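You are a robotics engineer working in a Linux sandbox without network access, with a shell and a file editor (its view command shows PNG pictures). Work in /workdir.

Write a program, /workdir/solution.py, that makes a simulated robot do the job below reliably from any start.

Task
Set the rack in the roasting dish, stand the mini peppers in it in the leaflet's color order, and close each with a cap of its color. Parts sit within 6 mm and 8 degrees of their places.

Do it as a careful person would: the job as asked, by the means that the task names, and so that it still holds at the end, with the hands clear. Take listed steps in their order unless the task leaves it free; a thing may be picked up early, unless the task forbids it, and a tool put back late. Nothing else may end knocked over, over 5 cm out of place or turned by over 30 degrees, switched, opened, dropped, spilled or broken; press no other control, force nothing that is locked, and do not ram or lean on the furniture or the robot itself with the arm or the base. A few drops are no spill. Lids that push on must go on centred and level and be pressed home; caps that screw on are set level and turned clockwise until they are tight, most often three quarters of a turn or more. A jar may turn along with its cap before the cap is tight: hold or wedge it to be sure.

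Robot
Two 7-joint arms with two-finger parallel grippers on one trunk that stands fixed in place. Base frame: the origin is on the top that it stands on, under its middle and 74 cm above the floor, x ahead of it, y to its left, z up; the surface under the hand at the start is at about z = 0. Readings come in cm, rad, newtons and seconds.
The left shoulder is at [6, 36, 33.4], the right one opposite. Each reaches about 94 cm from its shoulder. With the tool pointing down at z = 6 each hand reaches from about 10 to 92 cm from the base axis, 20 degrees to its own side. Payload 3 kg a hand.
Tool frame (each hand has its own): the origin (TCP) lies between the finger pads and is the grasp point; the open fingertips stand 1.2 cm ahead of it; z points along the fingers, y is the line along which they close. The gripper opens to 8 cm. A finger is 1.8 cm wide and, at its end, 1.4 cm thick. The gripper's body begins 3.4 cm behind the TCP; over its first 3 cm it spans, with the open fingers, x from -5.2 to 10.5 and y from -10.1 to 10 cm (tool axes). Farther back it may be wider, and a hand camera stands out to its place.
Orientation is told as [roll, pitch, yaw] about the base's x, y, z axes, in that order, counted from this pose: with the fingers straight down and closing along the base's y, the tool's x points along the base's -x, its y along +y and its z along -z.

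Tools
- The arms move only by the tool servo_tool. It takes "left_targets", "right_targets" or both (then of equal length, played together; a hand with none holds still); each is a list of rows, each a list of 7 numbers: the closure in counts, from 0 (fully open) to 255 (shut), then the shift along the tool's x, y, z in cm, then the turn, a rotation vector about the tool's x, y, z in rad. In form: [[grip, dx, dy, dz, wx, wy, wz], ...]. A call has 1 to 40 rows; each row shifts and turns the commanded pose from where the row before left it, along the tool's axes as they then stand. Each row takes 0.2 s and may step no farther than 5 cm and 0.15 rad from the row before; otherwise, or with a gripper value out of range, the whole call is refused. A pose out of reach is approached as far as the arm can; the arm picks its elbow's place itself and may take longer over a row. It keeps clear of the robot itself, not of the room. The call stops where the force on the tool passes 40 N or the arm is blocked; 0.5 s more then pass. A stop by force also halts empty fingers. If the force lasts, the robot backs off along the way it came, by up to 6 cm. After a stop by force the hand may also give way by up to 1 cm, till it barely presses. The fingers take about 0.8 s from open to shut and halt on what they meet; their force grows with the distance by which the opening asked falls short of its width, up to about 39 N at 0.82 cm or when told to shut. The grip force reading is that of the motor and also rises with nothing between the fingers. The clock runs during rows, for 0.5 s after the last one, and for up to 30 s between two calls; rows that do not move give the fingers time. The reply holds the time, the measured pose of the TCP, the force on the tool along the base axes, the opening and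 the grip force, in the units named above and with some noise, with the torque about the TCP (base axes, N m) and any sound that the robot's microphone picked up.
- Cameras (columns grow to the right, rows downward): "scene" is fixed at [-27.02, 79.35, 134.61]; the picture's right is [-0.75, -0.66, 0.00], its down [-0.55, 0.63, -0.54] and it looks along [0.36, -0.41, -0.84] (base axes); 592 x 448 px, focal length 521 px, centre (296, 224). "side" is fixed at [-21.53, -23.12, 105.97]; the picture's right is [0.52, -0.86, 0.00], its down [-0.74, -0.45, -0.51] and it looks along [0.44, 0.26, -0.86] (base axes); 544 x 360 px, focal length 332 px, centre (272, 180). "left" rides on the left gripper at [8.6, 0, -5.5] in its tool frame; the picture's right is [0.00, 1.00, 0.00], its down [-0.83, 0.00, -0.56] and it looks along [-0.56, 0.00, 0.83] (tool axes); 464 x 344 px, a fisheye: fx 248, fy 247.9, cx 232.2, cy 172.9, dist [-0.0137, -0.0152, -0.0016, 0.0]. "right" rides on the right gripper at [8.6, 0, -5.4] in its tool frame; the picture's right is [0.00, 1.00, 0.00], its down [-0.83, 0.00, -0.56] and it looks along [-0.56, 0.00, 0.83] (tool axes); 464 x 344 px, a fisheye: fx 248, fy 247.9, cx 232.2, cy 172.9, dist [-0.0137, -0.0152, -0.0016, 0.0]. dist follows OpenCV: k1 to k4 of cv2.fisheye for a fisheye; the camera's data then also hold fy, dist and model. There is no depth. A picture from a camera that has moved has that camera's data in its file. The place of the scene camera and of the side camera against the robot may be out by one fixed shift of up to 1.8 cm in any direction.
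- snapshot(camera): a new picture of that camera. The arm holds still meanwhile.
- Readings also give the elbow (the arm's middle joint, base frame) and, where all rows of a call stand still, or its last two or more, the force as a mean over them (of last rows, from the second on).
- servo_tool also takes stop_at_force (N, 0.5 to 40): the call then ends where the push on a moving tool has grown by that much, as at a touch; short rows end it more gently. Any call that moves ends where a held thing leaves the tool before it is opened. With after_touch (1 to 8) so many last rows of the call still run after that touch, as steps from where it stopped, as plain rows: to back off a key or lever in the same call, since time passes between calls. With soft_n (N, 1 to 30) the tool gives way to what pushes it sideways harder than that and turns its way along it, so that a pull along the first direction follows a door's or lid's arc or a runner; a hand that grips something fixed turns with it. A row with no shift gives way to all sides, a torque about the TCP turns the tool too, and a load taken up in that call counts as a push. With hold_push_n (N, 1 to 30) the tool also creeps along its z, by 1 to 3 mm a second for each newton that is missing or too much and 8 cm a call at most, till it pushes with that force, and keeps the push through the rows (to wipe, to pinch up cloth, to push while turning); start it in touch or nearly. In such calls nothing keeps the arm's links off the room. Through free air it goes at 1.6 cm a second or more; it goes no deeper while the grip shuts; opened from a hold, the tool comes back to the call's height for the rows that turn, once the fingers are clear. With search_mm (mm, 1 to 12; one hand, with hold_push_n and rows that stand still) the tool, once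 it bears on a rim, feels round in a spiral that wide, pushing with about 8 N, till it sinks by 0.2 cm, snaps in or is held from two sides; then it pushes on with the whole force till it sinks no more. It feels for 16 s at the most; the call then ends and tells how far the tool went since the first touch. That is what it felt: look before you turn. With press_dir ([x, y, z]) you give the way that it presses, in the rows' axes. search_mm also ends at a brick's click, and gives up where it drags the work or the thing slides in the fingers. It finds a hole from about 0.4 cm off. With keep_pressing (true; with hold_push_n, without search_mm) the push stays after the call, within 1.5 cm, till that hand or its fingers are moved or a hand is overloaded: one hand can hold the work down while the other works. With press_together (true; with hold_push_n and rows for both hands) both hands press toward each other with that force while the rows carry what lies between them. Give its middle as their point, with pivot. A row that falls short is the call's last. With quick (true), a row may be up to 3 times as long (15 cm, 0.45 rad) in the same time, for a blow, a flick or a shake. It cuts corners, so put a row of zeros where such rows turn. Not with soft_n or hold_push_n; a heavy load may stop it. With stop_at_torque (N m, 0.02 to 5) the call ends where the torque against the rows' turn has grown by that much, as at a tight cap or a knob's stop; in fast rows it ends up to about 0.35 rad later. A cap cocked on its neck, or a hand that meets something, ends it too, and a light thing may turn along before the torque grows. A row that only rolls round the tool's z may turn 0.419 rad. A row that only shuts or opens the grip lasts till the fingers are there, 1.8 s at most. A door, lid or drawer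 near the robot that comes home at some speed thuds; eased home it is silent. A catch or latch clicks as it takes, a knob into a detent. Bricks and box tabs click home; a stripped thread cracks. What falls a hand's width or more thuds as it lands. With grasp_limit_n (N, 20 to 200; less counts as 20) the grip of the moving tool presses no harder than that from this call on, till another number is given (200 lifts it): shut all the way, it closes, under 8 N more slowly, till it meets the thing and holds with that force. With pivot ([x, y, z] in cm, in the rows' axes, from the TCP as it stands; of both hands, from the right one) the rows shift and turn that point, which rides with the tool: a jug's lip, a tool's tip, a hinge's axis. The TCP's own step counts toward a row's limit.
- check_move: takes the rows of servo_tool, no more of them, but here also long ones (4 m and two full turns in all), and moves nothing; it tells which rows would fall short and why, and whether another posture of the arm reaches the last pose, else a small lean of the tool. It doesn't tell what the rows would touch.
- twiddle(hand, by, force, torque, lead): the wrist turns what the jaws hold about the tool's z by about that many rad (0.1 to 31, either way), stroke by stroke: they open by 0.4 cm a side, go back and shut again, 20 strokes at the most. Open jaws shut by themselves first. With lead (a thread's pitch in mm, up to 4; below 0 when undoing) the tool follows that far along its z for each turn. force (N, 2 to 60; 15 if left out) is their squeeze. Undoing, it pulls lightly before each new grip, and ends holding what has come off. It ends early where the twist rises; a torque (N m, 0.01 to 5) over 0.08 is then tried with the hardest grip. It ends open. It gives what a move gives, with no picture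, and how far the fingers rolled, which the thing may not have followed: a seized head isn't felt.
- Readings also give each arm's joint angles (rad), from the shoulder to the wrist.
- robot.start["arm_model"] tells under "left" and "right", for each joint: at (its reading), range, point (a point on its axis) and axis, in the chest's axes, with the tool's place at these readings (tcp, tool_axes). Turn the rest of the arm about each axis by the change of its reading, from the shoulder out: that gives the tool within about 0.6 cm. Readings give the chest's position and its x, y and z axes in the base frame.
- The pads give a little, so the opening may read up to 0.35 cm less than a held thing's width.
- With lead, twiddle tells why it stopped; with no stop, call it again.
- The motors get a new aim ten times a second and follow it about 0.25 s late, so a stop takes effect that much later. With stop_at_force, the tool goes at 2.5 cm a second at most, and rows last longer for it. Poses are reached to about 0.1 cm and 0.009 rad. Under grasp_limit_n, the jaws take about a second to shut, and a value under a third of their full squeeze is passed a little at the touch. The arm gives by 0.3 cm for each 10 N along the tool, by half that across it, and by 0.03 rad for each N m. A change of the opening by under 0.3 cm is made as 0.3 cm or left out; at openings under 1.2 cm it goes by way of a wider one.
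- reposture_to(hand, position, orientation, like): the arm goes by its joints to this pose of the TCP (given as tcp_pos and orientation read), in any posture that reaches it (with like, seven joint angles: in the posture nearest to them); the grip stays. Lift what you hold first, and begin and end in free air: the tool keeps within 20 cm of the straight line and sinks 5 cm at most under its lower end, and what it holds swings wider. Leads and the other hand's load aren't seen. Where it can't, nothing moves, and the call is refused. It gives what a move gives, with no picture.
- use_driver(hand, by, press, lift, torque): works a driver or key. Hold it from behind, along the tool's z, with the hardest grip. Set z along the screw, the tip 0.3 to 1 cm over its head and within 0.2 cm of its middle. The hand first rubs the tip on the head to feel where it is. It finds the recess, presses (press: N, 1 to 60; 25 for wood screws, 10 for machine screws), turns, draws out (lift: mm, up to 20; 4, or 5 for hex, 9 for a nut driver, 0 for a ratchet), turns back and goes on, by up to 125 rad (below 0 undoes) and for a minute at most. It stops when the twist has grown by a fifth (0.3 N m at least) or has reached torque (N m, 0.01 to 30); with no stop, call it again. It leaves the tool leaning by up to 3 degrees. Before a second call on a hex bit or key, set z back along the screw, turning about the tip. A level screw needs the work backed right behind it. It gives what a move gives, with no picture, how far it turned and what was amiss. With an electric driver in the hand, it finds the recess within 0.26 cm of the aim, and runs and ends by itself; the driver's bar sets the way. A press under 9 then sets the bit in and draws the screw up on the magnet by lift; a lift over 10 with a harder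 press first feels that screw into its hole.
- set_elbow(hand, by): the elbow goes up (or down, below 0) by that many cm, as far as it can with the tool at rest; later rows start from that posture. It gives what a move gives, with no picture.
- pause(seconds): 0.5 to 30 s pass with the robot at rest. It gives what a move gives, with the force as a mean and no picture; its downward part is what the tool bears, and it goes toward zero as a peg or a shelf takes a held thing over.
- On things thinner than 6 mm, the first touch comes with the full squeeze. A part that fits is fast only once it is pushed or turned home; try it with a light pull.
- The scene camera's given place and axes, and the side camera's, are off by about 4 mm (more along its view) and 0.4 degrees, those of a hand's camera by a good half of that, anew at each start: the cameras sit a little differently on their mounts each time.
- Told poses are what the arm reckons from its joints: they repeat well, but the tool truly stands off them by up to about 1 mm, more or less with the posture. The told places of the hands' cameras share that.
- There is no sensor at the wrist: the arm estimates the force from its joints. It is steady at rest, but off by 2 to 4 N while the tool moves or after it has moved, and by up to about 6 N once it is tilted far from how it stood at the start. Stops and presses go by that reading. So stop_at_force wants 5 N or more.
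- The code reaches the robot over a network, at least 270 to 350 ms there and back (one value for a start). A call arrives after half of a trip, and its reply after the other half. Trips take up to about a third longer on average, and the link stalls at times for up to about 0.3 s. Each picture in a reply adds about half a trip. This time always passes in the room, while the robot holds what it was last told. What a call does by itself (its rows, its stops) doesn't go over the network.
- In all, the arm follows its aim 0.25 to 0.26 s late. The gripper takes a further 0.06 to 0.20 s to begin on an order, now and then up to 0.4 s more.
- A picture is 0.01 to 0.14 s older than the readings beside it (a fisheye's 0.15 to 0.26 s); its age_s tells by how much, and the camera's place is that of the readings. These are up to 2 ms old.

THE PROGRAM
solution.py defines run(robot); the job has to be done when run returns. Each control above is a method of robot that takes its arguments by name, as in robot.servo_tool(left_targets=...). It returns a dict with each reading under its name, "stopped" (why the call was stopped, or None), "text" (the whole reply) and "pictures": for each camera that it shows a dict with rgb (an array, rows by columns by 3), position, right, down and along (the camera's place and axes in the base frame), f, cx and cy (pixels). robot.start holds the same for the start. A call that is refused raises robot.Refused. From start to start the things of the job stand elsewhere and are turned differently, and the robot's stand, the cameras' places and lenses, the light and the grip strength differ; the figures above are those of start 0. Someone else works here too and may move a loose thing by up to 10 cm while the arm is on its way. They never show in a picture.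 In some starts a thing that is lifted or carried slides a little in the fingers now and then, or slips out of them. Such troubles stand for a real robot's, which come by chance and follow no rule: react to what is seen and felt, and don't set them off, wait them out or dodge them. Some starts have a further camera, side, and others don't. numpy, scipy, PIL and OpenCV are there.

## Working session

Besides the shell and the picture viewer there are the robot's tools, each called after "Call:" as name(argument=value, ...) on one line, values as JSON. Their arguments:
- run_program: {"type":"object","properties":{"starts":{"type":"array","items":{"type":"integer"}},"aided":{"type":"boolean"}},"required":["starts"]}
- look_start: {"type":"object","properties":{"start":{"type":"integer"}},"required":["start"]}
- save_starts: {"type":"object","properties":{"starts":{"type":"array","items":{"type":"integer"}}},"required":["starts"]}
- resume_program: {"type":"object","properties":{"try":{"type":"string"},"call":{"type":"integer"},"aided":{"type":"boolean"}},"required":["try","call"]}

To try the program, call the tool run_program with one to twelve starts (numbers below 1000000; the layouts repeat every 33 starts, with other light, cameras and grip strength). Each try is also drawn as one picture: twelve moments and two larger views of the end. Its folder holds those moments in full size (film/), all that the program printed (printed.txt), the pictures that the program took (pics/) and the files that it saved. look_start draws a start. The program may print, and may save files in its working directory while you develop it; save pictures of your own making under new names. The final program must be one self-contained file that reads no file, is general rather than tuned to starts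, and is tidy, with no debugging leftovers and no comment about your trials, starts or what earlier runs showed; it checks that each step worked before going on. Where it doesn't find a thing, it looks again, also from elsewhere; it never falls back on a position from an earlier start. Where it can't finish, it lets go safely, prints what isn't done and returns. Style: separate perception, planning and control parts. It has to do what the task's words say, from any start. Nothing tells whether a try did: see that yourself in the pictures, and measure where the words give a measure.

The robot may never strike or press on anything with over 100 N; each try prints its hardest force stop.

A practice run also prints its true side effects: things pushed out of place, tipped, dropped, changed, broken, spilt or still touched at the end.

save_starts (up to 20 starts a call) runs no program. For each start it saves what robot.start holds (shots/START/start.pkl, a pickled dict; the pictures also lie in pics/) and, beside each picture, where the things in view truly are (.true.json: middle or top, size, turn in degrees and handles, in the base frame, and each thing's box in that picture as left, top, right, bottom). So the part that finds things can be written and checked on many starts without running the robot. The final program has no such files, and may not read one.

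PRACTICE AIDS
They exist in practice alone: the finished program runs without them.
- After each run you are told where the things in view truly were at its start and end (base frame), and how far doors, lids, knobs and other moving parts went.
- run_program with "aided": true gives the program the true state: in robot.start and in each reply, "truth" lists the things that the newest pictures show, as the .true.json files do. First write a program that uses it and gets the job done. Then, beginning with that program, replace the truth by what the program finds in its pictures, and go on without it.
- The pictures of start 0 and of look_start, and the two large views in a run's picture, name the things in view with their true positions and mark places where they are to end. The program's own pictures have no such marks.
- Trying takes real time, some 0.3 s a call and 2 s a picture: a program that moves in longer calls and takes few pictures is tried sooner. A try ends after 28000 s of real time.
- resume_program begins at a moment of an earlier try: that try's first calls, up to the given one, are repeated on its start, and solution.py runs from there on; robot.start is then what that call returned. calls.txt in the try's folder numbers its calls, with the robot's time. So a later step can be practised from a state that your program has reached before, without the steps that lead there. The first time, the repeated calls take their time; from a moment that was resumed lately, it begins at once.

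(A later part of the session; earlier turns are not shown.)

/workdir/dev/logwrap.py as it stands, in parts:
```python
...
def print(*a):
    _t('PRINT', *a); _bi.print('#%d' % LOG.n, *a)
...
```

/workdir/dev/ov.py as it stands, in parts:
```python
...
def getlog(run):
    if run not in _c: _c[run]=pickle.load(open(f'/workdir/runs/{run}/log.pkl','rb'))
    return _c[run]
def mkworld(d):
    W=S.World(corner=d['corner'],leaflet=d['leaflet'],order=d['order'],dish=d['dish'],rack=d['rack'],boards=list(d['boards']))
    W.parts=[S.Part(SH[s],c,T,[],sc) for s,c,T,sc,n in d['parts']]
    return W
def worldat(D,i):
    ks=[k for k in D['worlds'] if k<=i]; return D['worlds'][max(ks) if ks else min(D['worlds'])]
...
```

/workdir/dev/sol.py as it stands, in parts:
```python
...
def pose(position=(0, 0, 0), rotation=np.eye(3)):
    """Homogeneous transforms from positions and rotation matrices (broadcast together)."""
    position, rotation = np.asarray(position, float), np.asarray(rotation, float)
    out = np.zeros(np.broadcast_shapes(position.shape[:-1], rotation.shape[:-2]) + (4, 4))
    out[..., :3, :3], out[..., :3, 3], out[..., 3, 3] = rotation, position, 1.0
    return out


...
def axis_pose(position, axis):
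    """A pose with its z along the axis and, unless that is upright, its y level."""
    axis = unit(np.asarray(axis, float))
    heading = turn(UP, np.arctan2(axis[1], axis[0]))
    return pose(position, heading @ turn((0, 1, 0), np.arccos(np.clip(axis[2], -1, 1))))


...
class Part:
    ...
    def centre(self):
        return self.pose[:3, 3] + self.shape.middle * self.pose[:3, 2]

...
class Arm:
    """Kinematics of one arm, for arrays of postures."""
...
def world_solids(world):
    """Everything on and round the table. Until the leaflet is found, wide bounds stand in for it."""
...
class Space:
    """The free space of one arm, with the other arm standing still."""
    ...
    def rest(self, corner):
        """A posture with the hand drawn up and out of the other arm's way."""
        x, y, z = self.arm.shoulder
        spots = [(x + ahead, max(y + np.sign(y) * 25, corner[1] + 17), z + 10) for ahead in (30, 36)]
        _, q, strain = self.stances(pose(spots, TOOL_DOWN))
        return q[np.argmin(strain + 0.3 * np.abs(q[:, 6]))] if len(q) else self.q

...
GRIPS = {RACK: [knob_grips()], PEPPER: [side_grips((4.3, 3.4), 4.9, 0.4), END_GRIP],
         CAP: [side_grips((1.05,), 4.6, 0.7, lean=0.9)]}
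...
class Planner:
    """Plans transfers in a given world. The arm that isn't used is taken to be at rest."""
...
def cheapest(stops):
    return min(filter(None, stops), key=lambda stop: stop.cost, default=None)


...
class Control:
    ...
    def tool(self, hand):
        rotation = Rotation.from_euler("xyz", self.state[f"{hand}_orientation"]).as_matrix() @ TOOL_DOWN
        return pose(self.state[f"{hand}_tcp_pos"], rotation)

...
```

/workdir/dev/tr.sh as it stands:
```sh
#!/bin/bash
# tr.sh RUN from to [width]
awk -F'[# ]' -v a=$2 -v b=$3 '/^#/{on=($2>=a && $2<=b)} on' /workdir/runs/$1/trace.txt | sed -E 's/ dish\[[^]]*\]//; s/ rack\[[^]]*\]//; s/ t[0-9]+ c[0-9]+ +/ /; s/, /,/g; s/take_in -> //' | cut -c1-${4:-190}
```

View /workdir/view/a.png

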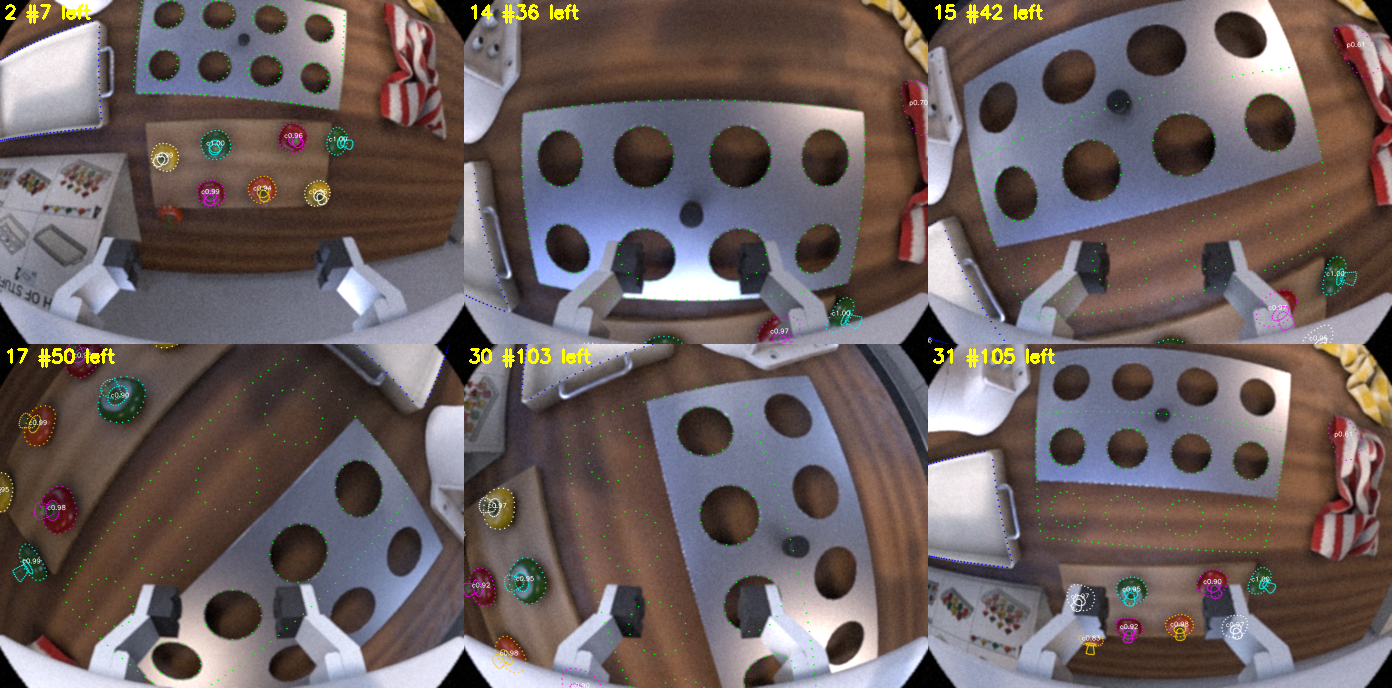

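```bash
cd /workdir && export OMP_NUM_THREADS=1; dev/tr.sh 014_start28 125 139 | grep -v '^#[0-9]* servo.*]   $'; echo;  dev/tr.sh 014_start28 236 241; echo; dev/tr.sh 014_start28 272 282 | head -24; echo; dev/tr.sh 014_start6 162 232 | grep -v '^#[0-9]* servo.*]   $'
```

```text
#125 pic37 10P 8C
#125 next_move -> orange pepper hole 0 cost 6.7
#126 repos left [42.04,60.91,43.39] gap 2.95 F [-0.3,-0.9,1.2]   
#127 repos right [24.75,-4.83,9.86] gap 7.99 F [0.5,2.8,0.1]   
#128 repos right [11.13,-9.94,13.71] gap 7.99 F [-0.4,1.3,-0.8]   
#130 pic38 10P 8C
#131 repos right [15.85,-1.41,21.27] gap 7.31 F [0.5,1.0,-1.3]   
#132 repos right [11.12,-10.15,13.71] gap 7.31 F [-0.6,1.0,0.5]  dq[0.0,-0.0,0.0,0.0,-0.2,-0.0,0.2] 
#133 pic39 10P 8C
#134 repos right [16.55,-4.95,17.05] gap 7.31 F [-0.2,0.2,0.6]   
#135 repos right [11.11,-9.95,13.74] gap 7.31 F [-1.2,1.7,-0.6]   
#136 pic40 10P 8C
#137 repos right [15.1,-12.3,11.4] gap 7.31 F [-1.7,0.1,0.9]   
#138 repos right [11.2,-10.27,13.76] gap 7.31 F [0.4,1.0,-0.4]   
#139 pic41 10P 8C
#139 PRINT Trying again: no steady way to take the orange pepper was found.
#139 next_move -> orange pepper hole 0 cost 4.3

#236 repos left [41.99,60.95,43.45] gap 5.9 F [1.7,-0.7,0.1]   
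#237 repos right [29.78,-26.56,11.29] gap 5.99 F [1.1,0.1,1.2]   
#238 repos right [39.38,-3.4,11.85] gap 5.99 F [-1.8,0.0,-0.2]   
#239 servo right [39.43,-3.43,11.84] gap 7.29 F [-1.0,0.8,0.5]   
#240 pic60 10P 8C
#240 PRINT Trying again: the yellow pepper can't be taken as it lies.
#240 next_move -> yellow pepper hole None cost 5.2
#241 repos right [39.52,-3.46,11.99] gap 7.29 F [0.0,0.6,-0.2]   

#272 pic68 10P 8C
#272 next_move -> red pepper hole None cost 4.8
#273 repos right [34.58,-13.23,14.1] gap 6.07 F [1.6,0.5,-1.7]   
#274 repos right [20.76,-40.03,11.35] gap 6.07 F [1.4,1.3,-0.2]   
#275 servo right [20.75,-40.03,11.34] gap 7.97 F [1.6,2.1,0.0]   
#276 pic69 10P 8C
#276 take red pepper c[20.71,-40.03,2.52] tilt91 s0.95 v3 | right tcp[20.9,-40.0,2.7] z[-0.69,0.15,-0.71] cost2.8 | right tcp[27.9,-9.9,3.7] z[0.08,-0.26,-0.96] cost1.1
#277 servo right [20.89,-40.0,8.67] gap 7.97 F [-0.5,1.1,1.8]   
#278 servo right [20.87,-40.02,2.68] gap 7.97 F [0.0,0.6,1.0] {'stop_at_force': 8.0}  
#279 servo right [20.75,-40.03,2.63] gap 4.86 F [0.7,1.4,1.0] {'grasp_limit_n': 20}  
#280 servo right [20.75,-40.03,2.63] gap 7.99 F [0.9,1.1,1.1]   
#281 servo right [20.71,-39.99,11.71] gap 7.99 F [1.5,0.6,-3.4]   
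#282 pic70 10P 8C
#282 PRINT Trying again: the fingers closed to 4.9 cm on the red pepper.
#282 PRINT Trying again: no pepper can be brought to its place.
#282 PRINT Trying again: no pepper can be brought to its place.
#282 PRINT Trying again: no pepper can be brought to its place.
#282 PRINT Trying again: no pepper can be brought to its place.
#282 PRINT Trying again: no pepper can be brought to its place.
#282 PRINT Trying again: no pepper can be brought to its place.
#282 PRINT Trying again: no pepper can be brought to its place.
#282 PRINT Trying again: no pepper can be brought to its place.
#282 PRINT Trying again: no pepper can be brought to its place.
#282 PRINT Trying again: no pepper can be brought to its place.

#163 pic40 9P 8C
#163 next_move -> green pepper hole None cost 8.9
#164 repos left [41.99,61.02,43.42] gap 5.98 F [-0.1,-0.1,0.6]   
#165 repos right [28.47,-46.11,11.93] gap 6.05 F [-0.9,-0.4,-0.2]   
#167 pic41 9P 8C
#167 PRINT Trying again: the green pepper can't be taken as it lies.
#167 next_move -> green pepper hole None cost 4.4
#168 repos right [28.47,-45.69,11.65] gap 7.34 F [-0.4,-1.3,-1.0]   
#170 pic42 9P 8C
#170 take green pepper c[28.35,-45.79,2.59] tilt87 s0.98 v3 | right tcp[28.5,-45.7,2.8] z[-0.5,-0.01,-0.87] cost1.2 | right tcp[31.9,-14.0,3.7] z[0.09,0.0,-1.0] cost1.4
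#172 servo right [28.31,-45.67,2.73] gap 7.99 F [-0.9,-0.4,0.8] {'stop_at_force': 8.0}  
#173 servo right [28.29,-45.66,2.72] gap 4.64 F [-0.5,0.3,0.7] {'grasp_limit_n': 20}  
#176 pic43 9P 8C
#176 PRINT Trying again: the fingers closed to 4.6 cm on the green pepper.
#176 next_move -> green pepper hole None cost 4.8
#177 repos right [28.52,-45.89,11.96] gap 7.99 F [-1.6,0.7,-2.3]   
#178 pic44 9P 8C
#179 repos right [28.37,-47.48,12.34] gap 7.99 F [0.5,-2.0,-1.6]   
#181 pic45 9P 8C
#182 repos right [28.36,-47.42,12.23] gap 7.34 F [0.7,0.9,0.7]   
#183 pic46 9P 8C
#183 take green pepper c[28.32,-45.97,2.75] tilt86 s0.98 v3 | right tcp[28.4,-46.5,3.2] z[-0.25,0.12,-0.96] cost2.6 | right tcp[32.5,-14.0,3.9] z[-0.09,0.0,-1.0] cost1.1
#185 servo right [28.4,-46.51,3.18] gap 7.34 F [-1.2,1.5,0.7] {'stop_at_force': 8.0}  
#186 servo right [28.4,-46.5,3.17] gap 4.61 F [-1.2,1.4,0.8] {'grasp_limit_n': 20}  
#187 plan_place -> right tcp[32.5,-14.0,3.9] z[-0.09,-0.0,-1.0] cost1.1
#188 repos right [32.91,-36.06,7.1] gap 4.61 F [0.4,-2.7,-0.3]   
#189 repos right [32.47,-13.97,12.99] gap 4.61 F [-0.7,2.1,-0.5]   
#190 pic47 8P 8C LOAD green pepper c[32.12,-13.97,12.24] tilt92 s0.96 v1 intool[3.17,0.02,0.96]
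#190 plan_place -> right tcp[32.3,-14.0,4.3] z[0.02,-0.0,-1.0] cost0.3
#191 repos right [32.24,-14.0,13.31] gap 4.61 F [0.2,-0.4,-1.5]   
#192 pic48 8P 8C LOAD green pepper c[31.98,-14.04,12.55] tilt85 s0.96 v1 intool[3.17,0.02,0.94]
#192 plan_place -> right tcp[32.3,-14.0,4.3] z[0.02,-0.0,-1.0] cost0.2
#194 servo right [32.37,-13.98,4.38] gap 4.61 F [0.3,0.6,4.9] {'stop_at_force': 8.0}  
#194 release green pepper c[32.11,-14.03,3.61] tilt85 s0.96 v1
#197 pic49 9P 8C
#197 next_move -> green pepper hole 1 cost 5.5
#198 repos right [34.23,-13.44,12.83] gap 5.8 F [-0.7,-2.8,1.0]   
#200 pic50 9P 8C
#201 repos right [34.27,-13.48,12.74] gap 7.31 F [-1.7,0.5,1.1]   
#202 pic51 9P 8C
#202 take green pepper c[32.51,-13.48,3.52] tilt93 s0.99 v3 | right tcp[34.2,-13.5,3.7] z[-0.81,0.14,-0.57] cost5.8 | right tcp[36.1,14.7,5.0] z[-0.45,0.46,-0.77] cost2.3
#205 servo right [34.29,-13.48,3.68] gap 6.19 F [2.0,0.2,-1.0] {'stop_at_force': 8.0}  
#206 servo right [34.28,-13.48,3.68] gap 4.75 F [2.2,0.6,-0.9] {'grasp_limit_n': 20}  
#207 plan_place -> right tcp[36.2,14.7,5.1] z[-0.45,0.46,-0.77] cost2.3
#208 repos right [32.6,0.26,19.15] gap 4.75 F [0.0,0.8,-1.5]   
#209 repos right [36.18,14.73,14.1] gap 4.75 F [-2.0,0.6,-0.4]   
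#210 pic52 8P 8C LOAD green pepper c[35.72,15.41,12.08] tilt6 s0.99 v1 intool[2.72,-0.05,4.12]
#210 plan_place -> None
#210 PRINT Trying again: the green pepper could not be set down there.
#210 plan_place -> right tcp[34.9,-14.5,5.8] z[-0.68,0.21,-0.71] cost1.5
#210 plan_place -> right tcp[34.9,-14.5,5.8] z[-0.68,0.21,-0.71] cost1.5
#211 repos right [34.8,8.6,17.75] gap 4.75 F [0.0,0.2,-1.5]   
#212 repos right [34.89,-14.47,14.79] gap 4.75 F [0.1,2.3,-0.6]   
#213 pic53 8P 8C LOAD green pepper c[33.88,-13.99,12.9] tilt2 s0.95 v1 intool[2.66,-0.05,4.12]
#213 plan_place -> right tcp[34.9,-14.7,5.8] z[-0.62,0.38,-0.69] cost1.4
#215 servo right [34.91,-14.69,5.92] gap 4.75 F [1.2,1.7,0.5] {'stop_at_force': 8.0}  STOP stopped in row 18 (right hand): the force on the tool changed by as much as was asked; the commande
#215 release green pepper c[34.0,-13.96,4.06] tilt0 s0.95 v1
#218 pic54 9P 8C
#218 next_move -> green pepper hole 1 cost 2.0
#219 repos right [41.99,-41.34,43.44] gap 5.98 F [-0.2,0.2,-0.1]   
#220 repos left [56.55,23.7,40.97] gap 5.98 F [-0.8,-0.3,0.5]   
#221 repos left [33.9,-13.69,14.74] gap 5.98 F [-0.8,-0.5,-0.2]   
#223 pic55 9P 8C
#223 take green pepper c[33.74,-13.72,3.89] tilt1 s0.99 v2 | left tcp[33.8,-13.7,5.7] z[-0.01,-0.01,-1.0] cost0.6 | left tcp[36.0,14.9,5.1] z[0.0,0.0,-1.0] cost0.4
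#225 servo left [33.78,-13.7,5.66] gap 7.27 F [-1.2,-0.9,1.3] {'stop_at_force': 8.0}  
#226 servo left [33.8,-13.67,5.68] gap 4.79 F [-1.8,-0.7,1.4] {'grasp_limit_n': 20}  
#227 plan_place -> left tcp[36.0,14.9,5.1] z[-0.01,-0.0,-1.0] cost0.4
#228 repos left [35.97,14.95,14.08] gap 4.75 F [-0.3,-0.3,0.3]   
#229 pic56 8P 8C LOAD green pepper c[35.96,14.95,12.29] tilt0 s0.35 v1 intool[-0.01,0.01,4.69]
#229 plan_place -> left tcp[36.0,14.9,5.1] z[-0.01,-0.0,-1.0] cost0.2
#231 servo left [36.04,14.86,6.58] gap 4.75 F [-0.7,1.0,1.7] {'stop_at_force': 8.0}  STOP stopped in row 16 (left hand): the force on the tool changed by as much as was asked; the commanded 
#232 plan_place -> left tcp[36.0,14.9,5.1] z[-0.0,-0.01,-1.0] cost0.3
```

```bash
cd /workdir && export OMP_NUM_THREADS=1; dev/tr.sh 014_start17 100 135 230| grep -v '^#[0-9]* servo.*]   $'; echo;  dev/tr.sh 014_start17 203 216; dev/tr.sh 014_start17 234 235 | grep 'red pepper c'; grep -h TEXT runs/014_*/trace.txt | cut -c1-250
```

```text
#100 repos right [19.89,-35.95,14.64] gap 5.95 F [2.3,-2.3,-1.4]   
#102 pic33 8P 8C
#103 repos right [19.88,-35.9,14.52] gap 7.35 F [2.4,-1.4,-0.8]   
#104 pic34 8P 8C
#104 take yellow pepper c[19.69,-35.98,3.94] tilt3 s0.99 v3 | right tcp[19.9,-36.0,5.6] z[-0.73,0.05,-0.68] cost2.5 | right tcp[21.8,16.0,5.0] z[-0.76,0.05,-0.64] cost2.7
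#106 servo right [19.88,-35.93,5.61] gap 7.35 F [1.4,-1.4,-0.7] {'stop_at_force': 8.0}  
#107 servo right [19.88,-35.93,5.62] gap 4.84 F [1.5,-1.3,-0.7] {'grasp_limit_n': 20}  
#108 servo right [19.85,-35.94,12.25] gap 4.09 F [1.6,-2.0,-1.8]   STOP stopped in row 5 (right hand): the held thing left the tool; the commanded pose is now the measured one
#108 plan_place -> right tcp[21.8,16.0,5.0] z[-0.76,0.05,-0.64] cost2.7
#109 repos right [26.87,-28.11,14.85] gap 0.0 F [0.7,-1.5,-1.0]   
#110 PRINT Trying again: the yellow pepper slipped out of the fingers.
#110 search 
#111 repos right [27.85,-27.46,25.81] gap 8.0 F [0.2,0.5,-0.2]   
#112 pic35 8P 8C
#113 repos right [31.68,-40.5,27.7] gap 8.0 F [-0.3,-0.4,0.0]   
#114 pic36 8P 8C
#114 next_move -> yellow pepper hole 5 cost 2.1
#115 repos right [32.35,-12.53,14.73] gap 8.0 F [-0.2,0.1,-0.5]   
#117 pic37 8P 8C
#117 take yellow pepper c[32.4,-12.48,3.96] tilt2 s0.98 v3 | right tcp[32.4,-12.5,5.8] z[0.02,0.01,-1.0] cost0.2 | right tcp[21.5,16.0,5.1] z[0.0,0.0,-1.0] cost1.0
#119 servo right [32.38,-12.46,5.66] gap 7.3 F [-0.2,-0.1,-0.4] {'stop_at_force': 8.0}  
#120 servo right [32.37,-12.47,5.67] gap 4.8 F [-0.3,0.0,-0.2] {'grasp_limit_n': 20}  
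#121 servo right [32.35,-12.5,14.63] gap 3.25 F [-1.2,1.1,-1.0]   STOP stopped in row 6 (right hand): the held thing left the tool; the commanded pose is now the measured one
#121 plan_place -> right tcp[21.5,16.1,5.0] z[0.0,-0.0,-1.0] cost1.0
#122 repos right [21.55,16.13,13.98] gap 0.0 F [-0.5,0.5,-0.9]   
#123 PRINT Trying again: the yellow pepper slipped out of the fingers.
#123 search 
#124 repos right [42.0,-40.86,43.44] gap 7.97 F [-1.2,0.8,-0.6]   
#125 repos left [22.63,15.13,25.75] gap 2.96 F [-0.2,0.0,1.1]   
#126 pic38 7P 8C
#127 repos left [21.05,19.01,25.79] gap 2.96 F [0.3,-2.0,0.9]   
#128 pic39 7P 8C
#129 repos left [27.16,18.88,25.81] gap 2.96 F [-1.9,-1.2,1.6]   
#130 pic40 7P 8C
#131 repos left [39.15,17.01,25.8] gap 2.96 F [-3.2,-0.2,0.9]   
#132 pic41 8P 8C
#133 repos left [41.88,61.11,43.42] gap 2.96 F [-1.0,-3.3,0.5]   
#134 repos right [23.06,-8.97,25.78] gap 7.97 F [0.6,-0.4,-1.2]   
#135 pic42 8P 8C
#135 next_move -> yellow pepper hole 5 cost 2.1

#203 repos left [27.46,-16.05,12.86] gap 6.03 F [-2.3,-0.7,-0.3]   
#204 servo left [27.48,-16.04,12.87] gap 7.33 F [-2.3,-1.4,2.1]   
#205 pic57 8P 8C
#205 take orange pepper c[29.09,-16.57,3.75] tilt83 s0.99 v3 | left tcp[27.5,-16.2,4.2] z[0.66,-0.16,-0.73] cost1.8 | left tcp[29.8,7.1,5.0] z[-0.42,0.49,-0.77] cost1.6
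#206 servo left [27.44,-16.27,10.25] gap 7.33 F [-1.4,-0.4,1.7]   
#207 servo left [27.45,-16.03,4.08] gap 7.33 F [-1.8,-2.9,2.4] {'stop_at_force': 8.0}  
#208 servo left [27.45,-16.03,4.1] gap 4.86 F [-1.8,-3.0,2.5] {'grasp_limit_n': 20}  
#209 servo left [27.46,-16.01,13.11] gap 4.85 F [0.1,-1.5,-2.5]   
#209 plan_place -> left tcp[29.7,7.2,5.1] z[-0.42,0.49,-0.77] cost1.5
#210 repos left [29.68,7.19,14.05] gap 4.85 F [0.4,-1.6,1.3]   
#211 pic58 7P 8C LOAD orange pepper c[28.98,7.81,12.01] tilt13 s0.98 v1 intool[2.91,0.05,3.9]
#211 plan_place -> None
#211 PRINT Trying again: the orange pepper could not be set down there.
#211 plan_place -> left tcp[33.3,-14.5,5.7] z[-0.7,0.39,-0.6] cost2.7
#211 plan_place -> left tcp[33.3,-14.5,5.7] z[-0.7,0.39,-0.6] cost2.7
#212 repos left [33.27,-14.48,14.62] gap 4.85 F [-0.9,1.8,0.9]   
#213 pic59 7P 8C LOAD orange pepper c[32.01,-13.96,12.87] tilt1 s0.99 v1 intool[2.9,0.07,3.9]
#213 plan_place -> left tcp[33.2,-14.5,5.7] z[-0.69,0.38,-0.61] cost1.9
#214 servo left [33.2,-14.53,12.71] gap 4.85 F [-0.6,-1.4,2.2]   
#215 servo left [33.22,-14.56,5.89] gap 4.86 F [-1.1,1.1,7.6] {'stop_at_force': 8.0}  
#215 release orange pepper c[31.99,-14.04,4.12] tilt0 s0.99 v1
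#216 servo left [33.22,-14.57,5.89] gap 6.05 F [-0.5,-0.2,1.3]   
   red pepper c[66.36,-26.26,1.63] tilt106 s0.88 v2
   red pepper c[31.35,31.41,3.3] tilt0 s0.88 v3
```

```bash
cd /workdir && export OMP_NUM_THREADS=1; python3 dev/ov.py 014_start6 3 1.0 42 43 52 56 57 58; dev/tr.sh 014_start6 229 245| grep -v '^#[0-9]* servo.*]   $'
```

```text
#229 pic56 8P 8C LOAD green pepper c[35.96,14.95,12.29] tilt0 s0.35 v1 intool[-0.01,0.01,4.69]
#229 plan_place -> left tcp[36.0,14.9,5.1] z[-0.01,-0.0,-1.0] cost0.2
#231 servo left [36.04,14.86,6.58] gap 4.75 F [-0.7,1.0,1.7] {'stop_at_force': 8.0}  STOP stopped in row 16 (left hand): the force on the tool changed by as much as was asked; the commanded 
#232 plan_place -> left tcp[36.0,14.9,5.1] z[-0.0,-0.01,-1.0] cost0.3
#233 repos left [36.03,14.88,14.09] gap 4.75 F [-0.1,0.5,-0.2]   
#234 pic57 8P 8C LOAD green pepper c[36.05,14.87,11.56] tilt13 s0.69 v1 intool[0.61,0.02,5.35]
#234 plan_place -> left tcp[36.5,15.2,5.8] z[-0.19,-0.1,-0.98] cost1.1
#235 repos left [36.54,15.19,14.73] gap 4.75 F [-0.1,0.1,-0.4]   
#236 pic58 8P 8C LOAD green pepper c[36.08,15.03,11.76] tilt1 s0.64 v1 intool[0.79,-0.01,5.84]
#236 plan_place -> left tcp[36.5,14.9,6.3] z[-0.21,-0.03,-0.98] cost0.4
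#238 servo left [36.5,14.81,6.71] gap 4.75 F [-0.9,-0.3,0.7] {'stop_at_force': 8.0}  STOP stopped in row 18 (left hand): the force on the tool changed by as much as was asked; the commanded 
#239 plan_place -> left tcp[36.1,14.4,6.3] z[-0.08,0.19,-0.98] cost0.7
#240 repos left [36.14,14.4,15.29] gap 4.75 F [-0.8,1.0,-0.4]   
#241 pic59 8P 8C LOAD green pepper c[36.12,14.75,12.23] tilt9 s0.96 v1 intool[0.5,-0.03,5.96]
#241 plan_place -> left tcp[36.0,14.6,6.4] z[-0.06,-0.02,-1.0] cost0.6
#242 repos left [36.08,14.63,15.37] gap 4.75 F [-0.2,-0.6,0.4]   
#243 pic60 8P 8C LOAD green pepper c[36.09,14.78,12.27] tilt1 s0.96 v1 intool[0.44,-0.05,5.99]
#243 plan_place -> left tcp[36.0,14.7,6.4] z[-0.03,-0.04,-1.0] cost0.2
#245 servo left [36.04,14.71,6.54] gap 4.75 F [0.0,-0.3,1.6] {'stop_at_force': 8.0}  STOP stopped in row 18 (left hand): the force on the tool changed by as much as was asked; the commanded 
#245 release green pepper c[36.13,14.83,3.44] tilt0 s0.96 v1
```

View /workdir/view/a.png

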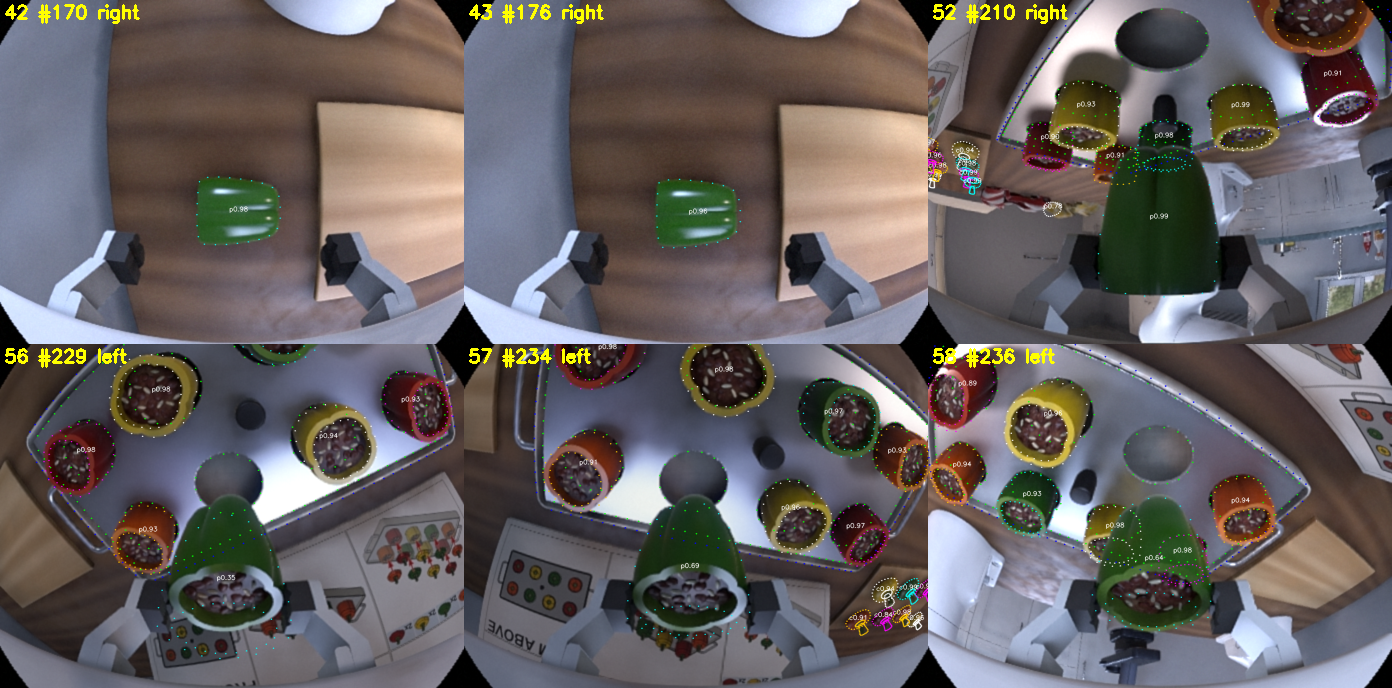

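```bash
cd /workdir && export OMP_NUM_THREADS=1; cat > dev/rp.py <<'E'
"""helpers to replay planning on a logged world"""
import sys,time;sys.path.insert(0,'/workdir/dev')
from ov import *
np.set_printoptions(precision=2,suppress=True,linewidth=200)
def setup(run,i=None):
    D=getlog(run);i=len(D['log'])-1 if i is None else i
    W=mkworld(worldat(D,i));st=D['log'][i][2]['state']
    for p in W.parts: p.proven=p.score>0.8
    arms={h:S.Arm(D['start'],h) for h in S.HANDS};q={h:np.array(st[h+'_joint angles']) for h in S.HANDS}
    q0={h:np.array(D['start'][h+'_joint angles']) for h in S.HANDS}
    rests={h:S.Space(arms,h,q0,S.world_solids(W)).rest(W.corner) for h in S.HANDS}
    return W,S.Planner(arms,q,rests,{h:[] for h in S.HANDS})
def near(W,x,y): return min(W.parts,key=lambda p:np.linalg.norm(p.centre[:2]-(x,y)))
def picks(W,P,p):
    print(p,p.centre,p.pose[:3,2])
    for h in S.HANDS:
        for g in S.GRIPS[p.shape]:
            ps=[x for x in P.picks(W,h,p,g) if x];b=S.cheapest(ps)
            print('  ',h,g.width,len(ps),b and (round(b.cost,1),b.tool[:3,2],b.tool[:3,1],b.gap))
E
python3 - <<'E'
import sys;sys.path.insert(0,'dev')
from rp import *
for i in (69,70):
    W,P=setup('014_start28',i);print(W.corner);picks(W,P,near(W,20,-40))
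W,P=setup('014_start17');print(W.corner);p=near(W,66,-26);picks(W,P,p)
for a in (155,-25):
    a=np.radians(a);q=S.Part(S.PEPPER,'red',S.axis_pose((0,0,0),(np.cos(a),np.sin(a),0.087)));q.pose[:3,3]+=np.array((66.6,-25.8,2.45))-q.centre;W.parts.remove(p);W.parts.append(q);p=q;picks(W,P,q)
E
python3 dev/ov.py 014_start17 3 1.0 0 10 11;  cp view/a.png view/b.png; python3 dev/ov.py 014_start28 2 1.0 69 70
```

```text
[ 67.96 -52.88]
red pepper [ 20.71 -40.03   2.52] [-0.19 -0.98 -0.02]
   left 4.9 0 None
   left 5.6 0 None
   right 4.9 0 None
   right 5.6 1 (np.float64(2.8), array([-0.69,  0.15, -0.71]), array([0.19, 0.98, 0.02]), 8.0)
[ 67.96 -52.88]
red pepper [ 20.68 -40.12   2.49] [-0.18 -0.98 -0.05]
   left 4.9 0 None
   left 5.6 0 None
   right 4.9 0 None
   right 5.6 0 None
[ 67.85 -57.83]
red pepper [ 66.36 -26.26   1.63] [ 0.77  0.57 -0.27]
   left 4.9 0 None
   left 5.6 0 None
   right 4.9 0 None
   right 5.6 0 None
red pepper [ 66.6  -25.8    2.45] [-0.9   0.42  0.09]
   left 4.9 0 None
   left 5.6 0 None
   right 4.9 0 None
   right 5.6 0 None
red pepper [ 66.6  -25.8    2.45] [ 0.9  -0.42  0.09]
   left 4.9 0 None
   left 5.6 0 None
   right 4.9 0 None
   right 5.6 0 None
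```

View /workdir/view/b.png

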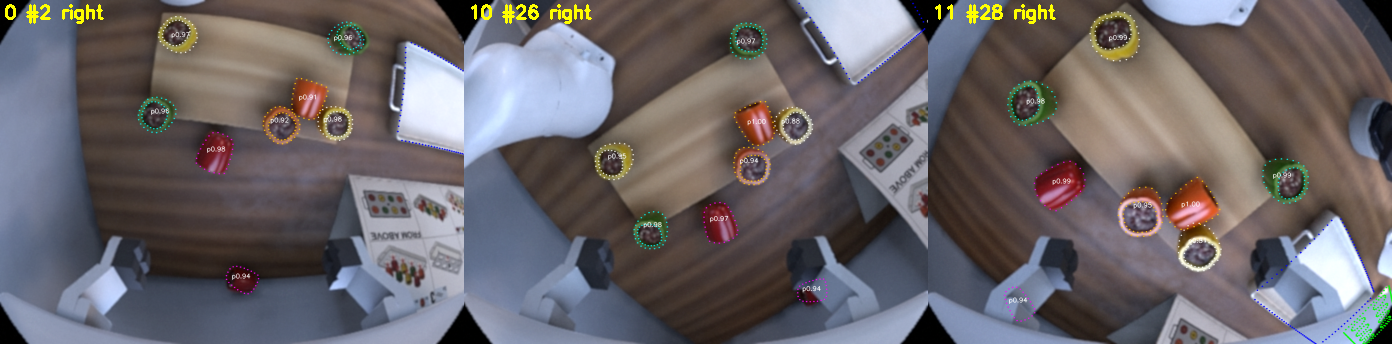

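View /workdir/view/a.png

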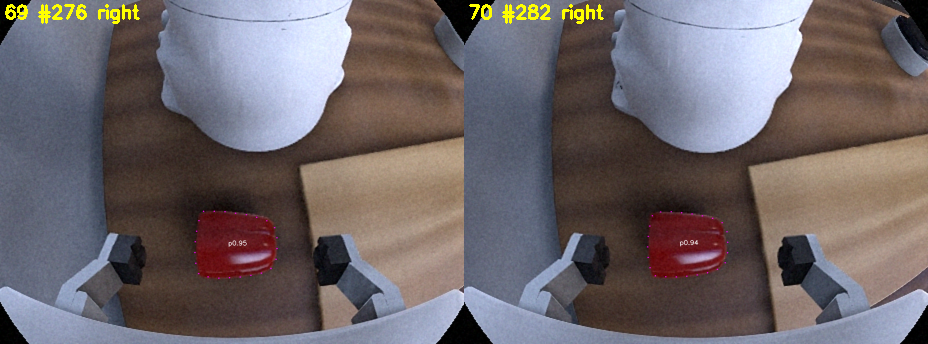

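```bash
cd /workdir && wc -l src/* && cat src/00_head.py src/10_model.py
```

```text
   120 src/00_head.py
   156 src/10_model.py
   178 src/20_view.py
   182 src/25_things.py
   323 src/30_parts.py
   136 src/35_eyes.py
   136 src/40_arm.py
   124 src/45_solids.py
   156 src/50_plan.py
   269 src/60_transfer.py
    73 src/70_control.py
   423 src/80_job.py
  2276 total
"""Dish of stuffed peppers: rack into the dish, peppers into the rack, caps onto the peppers.

The file has four parts: perception (hand-camera pictures to poses), planning (postures, grasps
and collision-free paths), control (moves and grips that are checked) and the job itself.
Lengths are in cm and angles in rad, in the base frame unless a comment says otherwise.
"""
from contextlib import suppress
from dataclasses import dataclass, field, replace
from functools import lru_cache, partial
from operator import itemgetter

import cv2
import numpy as np
from scipy.linalg import block_diag
from scipy.ndimage import gaussian_filter1d, map_coordinates
from scipy.sparse.csgraph import dijkstra
from scipy.spatial.transform import Rotation

HANDS = ("left", "right")
UP = np.array([0.0, 0.0, 1.0])
TOOL_DOWN = np.diag([-1.0, 1.0, -1.0])


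class StepFailed(Exception):
    """A step did not work out; the job looks again and goes on from what it sees."""


class NoWay(StepFailed):
    """An arm can't get to a posture."""


def other_hand(hand):
    return HANDS[1 - HANDS.index(hand)]


# ----------------------------------------------------------------------------------------------
# Geometry
# ----------------------------------------------------------------------------------------------

def unit(v):
    return v / (np.linalg.norm(v, axis=-1, keepdims=True) + 1e-12)


def dot(a, b):
    return np.sum(a * b, axis=-1)


def turn(axis, angle):
    """Rotation matrices about one unit axis, for any array of angles."""
    x, y, z = axis
    cross = np.array([[0.0, -z, y], [z, 0.0, -x], [-y, x, 0.0]])
    angle = np.asarray(angle, float)[..., None, None]
    return np.eye(3) + np.sin(angle) * cross + (1 - np.cos(angle)) * (cross @ cross)


def pose(position=(0, 0, 0), rotation=np.eye(3)):
    """Homogeneous transforms from positions and rotation matrices (broadcast together)."""
    position, rotation = np.asarray(position, float), np.asarray(rotation, float)
    out = np.zeros(np.broadcast_shapes(position.shape[:-1], rotation.shape[:-2]) + (4, 4))
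    out[..., :3, :3], out[..., :3, 3], out[..., 3, 3] = rotation, position, 1.0
    return out


def flat_pose(x, y, yaw, z=0.0):
    return pose(np.stack(np.broadcast_arrays(x, y, z), -1), turn(UP, yaw))


def axis_pose(position, axis):
    """A pose with its z along the axis and, unless that is upright, its y level."""
    axis = unit(np.asarray(axis, float))
    heading = turn(UP, np.arctan2(axis[1], axis[0]))
    return pose(position, heading @ turn((0, 1, 0), np.arccos(np.clip(axis[2], -1, 1))))


def nudged(T, change):
    """The pose shifted by change[:3] and turned about its own origin by change[3:]."""
    change = np.asarray(change, float)
    return pose(T[:3, 3] + change[..., :3], Rotation.from_rotvec(change[..., 3:]).as_matrix() @ T[:3, :3])


def raised(T, height):
    out = np.array(T)
    out[..., 2, 3] += height
    return out


def apply(T, points):
    return np.asarray(points, float) @ np.swapaxes(T[..., :3, :3], -1, -2) + T[..., None, :3, 3]


def to_local(T, points):
    return (np.asarray(points, float) - T[:3, 3]) @ T[:3, :3]


def within(T, half, points):
    return np.all(np.abs(to_local(T, points)[..., :2]) < half, -1)


def yaw_of(T):
    return np.arctan2(T[1, 0], T[0, 0])


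def tilt_of(T):
    return np.arccos(np.clip(T[2, 2], -1, 1))


def angle_about(axis, start, end):
    """The turn about the axis that takes one direction closest to another."""
    return np.arctan2(dot(np.cross(start, end), axis), dot(start, end) - dot(start, axis) * dot(end, axis))


def grid(*axes):
    return np.stack(np.meshgrid(*axes, indexing="ij"), -1).reshape(-1, len(axes)).astype(float)


def circle(count):
    angles = np.arange(count) * 2 * np.pi / count
    return np.stack([np.cos(angles), np.sin(angles), np.zeros(count)], -1)


# ----------------------------------------------------------------------------------------------
# The things of the job
# ----------------------------------------------------------------------------------------------

COLOURS = ("red", "orange", "yellow", "green")

DISH_HALF, DISH_RIM, DISH_FLOOR, DISH_WALL = (17.25, 9.5), 3.4, 0.4, 0.3
RACK_HALF, RACK_TOP = (16.65, 8.9), 2.4
KNOB_RADIUS, KNOB_TOP = 0.87, 5.0
HOLES, HOLE_RADIUS = grid((4.3, -4.3), (12.0, 4.0, -4.0, -12.0))[:, ::-1], 2.55
BOARD_HALVES, BOARD_TOP = ((16.4, 8.95), (15.85, 8.0)), 1.0
SHEET_WIDTH, SHEET_HEIGHT, SHEET_LEAN, SHEET_FOOT = 42.0, 29.7, np.radians(25), 20.0
PLAN_SCALE = (0.304, 0.318)     # of the leaflet's drawing of the rack from above


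@dataclass(frozen=True, eq=False)
class Shape:
    """A kind of part. Its origin is the middle of its bottom, and its z points to its top."""
    name: str
    middle: float           # height of its middle
    profile: tuple = ()     # (height, radius) of the coloured skin, which has four lobes
    rests: tuple = (0.0,)   # tilts at which it lies still


RACK = Shape("rack", RACK_TOP)
PEPPER = Shape("pepper", 2.9, ((0.0, 1.25), (0.35, 1.74), (1.1, 2.07), (2.4, 2.36), (4.2, 2.55), (5.6, 2.5)),
               rests=(0.0, np.radians(85), np.pi))
CAP = Shape("cap", 1.2, ((0.7, 2.39), (1.2, 2.37), (1.67, 2.11), (2.03, 1.42)),
            rests=(0.0, np.radians(27), np.radians(130)))
PLUG, CALYX, STEM = ((0.0, 1.35), (0.7, 1.65)), ((1.9, 1.0),), ((2.2, 0.5), (3.9, 0.8))
PEPPER_HEIGHT, LOBES = 5.6, 0.028
MOUTH = ((PEPPER_HEIGHT, 1.94),)


@dataclass(eq=False)
class Part:
    shape: Shape
    colour: str
    pose: np.ndarray
    views: list = field(default_factory=list)   # the latest pictures that show it at this pose
    score: float = 0.0                          # how well it matched them, up to 1
    proven: bool = False                        # seen well from two places, or held
    tint: float = 0.0                           # the evidence that it is orange rather than red

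    @property
    def centre(self):
        return self.pose[:3, 3] + self.shape.middle * self.pose[:3, 2]

    def become(self, other):
        vars(self).update(vars(other))

    def add_tint(self, tint):
        self.tint += tint
        if self.colour in ("red", "orange"):
            self.colour = "orange" if self.tint > 0 else "red"

    def __str__(self):
        return f"{self.colour} {self.shape.name}"


@dataclass
class World:
    """What is known of the table. Dish, rack and boards have their x along their long side."""
    corner: np.ndarray = field(default_factory=lambda: np.array([66.0, -51.0]))
    leaflet: np.ndarray = None
    order: list = None                              # the colour of each hole
    dish: np.ndarray = None
    rack: np.ndarray = None                         # None while it is carried
    boards: list = field(default_factory=list)      # (half sizes, pose)
    parts: list = field(default_factory=list)       # the peppers and caps that are not being carried
    doubts: set = field(default_factory=set)        # "dish" or "rack", if it may have been moved

    def without(self, part):
        return replace(self, rack=None if part.shape is RACK else self.rack,
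                       parts=[other for other in self.parts if other is not part])

    def rack_part(self):
        return Part(RACK, "steel", self.rack)

    def rack_seated(self):
        if self.rack is None:
            return False
        miss = to_local(self.dish, self.rack[:3, 3]) - DISH_FLOOR * UP
        return np.all(np.abs(miss) < (0.9, 0.9, 0.3)) and tilt_of(self.rack) < 0.02

    def in_dish(self, part):
        return within(self.dish, DISH_HALF, part.centre)

    def in_a_hole(self, part):
        """Whether the part is a pepper that stands on the dish's floor in one of the rack's holes."""
        return (part.shape is PEPPER and self.rack_seated() and tilt_of(part.pose) < 0.25
                and part.pose[2, 3] < DISH_FLOOR + 1.0
                and np.linalg.norm(to_local(self.rack, part.centre)[:2] - HOLES, axis=1).min() < 1.2)

    def is_capped(self, part):
        return part.shape is PEPPER and any(
            cap.shape is CAP and np.linalg.norm(to_local(part.pose, cap.centre) - (PEPPER_HEIGHT + 0.5) * UP) < 2.0
            for cap in self.parts)

    def seat(self, shape, hole):
        """Where the pepper of a hole belongs, or its cap."""
        if shape is PEPPER:
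            return flat_pose(*apply(self.rack, [(*HOLES[hole], 0)])[0, :2], yaw_of(self.rack), DISH_FLOOR)
        pepper = self.seated(PEPPER, hole)
        mouth = apply(pepper.pose, [(0, 0, PEPPER_HEIGHT)])[0]
        return flat_pose(*mouth[:2], yaw_of(self.rack), DISH_FLOOR + PEPPER_HEIGHT - PLUG[1][0])

    def aim(self, shape, hole):
        """A seat, shifted within its play so that the offsets of rack, pepper and cap don't add up."""
        seat = self.seat(shape, hole)
        shifts = apply(self.dish, np.c_[HOLES, np.zeros(len(HOLES))]) - seat[:3, 3] * (1, 1, 0)
        shift = 0.5 * min(shifts, key=np.linalg.norm)
        return pose(shift * min(1.0, 0.15 / (np.linalg.norm(shift) + 1e-9))) @ seat

    def seated(self, shape, hole):
        """The part that sits as it should at a hole, or None."""
        if not self.rack_seated() or (shape is CAP and not self.seated(PEPPER, hole)):
            return None
        seat = self.seat(shape, hole)
        play = 0.9 if shape is PEPPER else 0.6
        for part in self.parts:
            miss = part.centre - apply(seat, [(0, 0, shape.middle)])[0]
            if (part.shape is shape and part.colour == self.order[hole] and np.linalg.norm(miss[:2]) < play
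                    and abs(miss[2]) < 0.5 and tilt_of(part.pose) < np.radians(8)):
                return part
        return None

    def open_holes(self, shape):
        return [hole for hole in range(len(HOLES)) if not self.seated(shape, hole)]

    def loose(self, shape):
        """The parts of a shape that have yet to be placed: of each colour the likeliest two in all."""
        placed = [self.seated(shape, hole) for hole in range(len(HOLES))]
        loose = []
        for colour in COLOURS:
            alike = [part for part in self.parts if part.shape is shape and part.colour == colour]
            alike.sort(key=lambda part: (part not in placed, not part.proven, -part.score))
            loose += [part for part in alike[:self.order.count(colour)] if part not in placed]
        return loose

    def missing(self, shape):
        return len(self.open_holes(shape)) - sum(part.proven for part in self.loose(shape))

    def next_shape(self):
        if not self.rack_seated():
            return RACK
        return PEPPER if self.open_holes(PEPPER) else CAP

    def undone(self):
        if self.order is None:
            return ["nothing has been put in its place"]
        return ["the rack is not in the dish"] * (not self.rack_seated()) + [
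            f"a {self.order[hole]} {shape.name} is not in its place"
            for shape in (PEPPER, CAP) for hole in self.open_holes(shape)]
```

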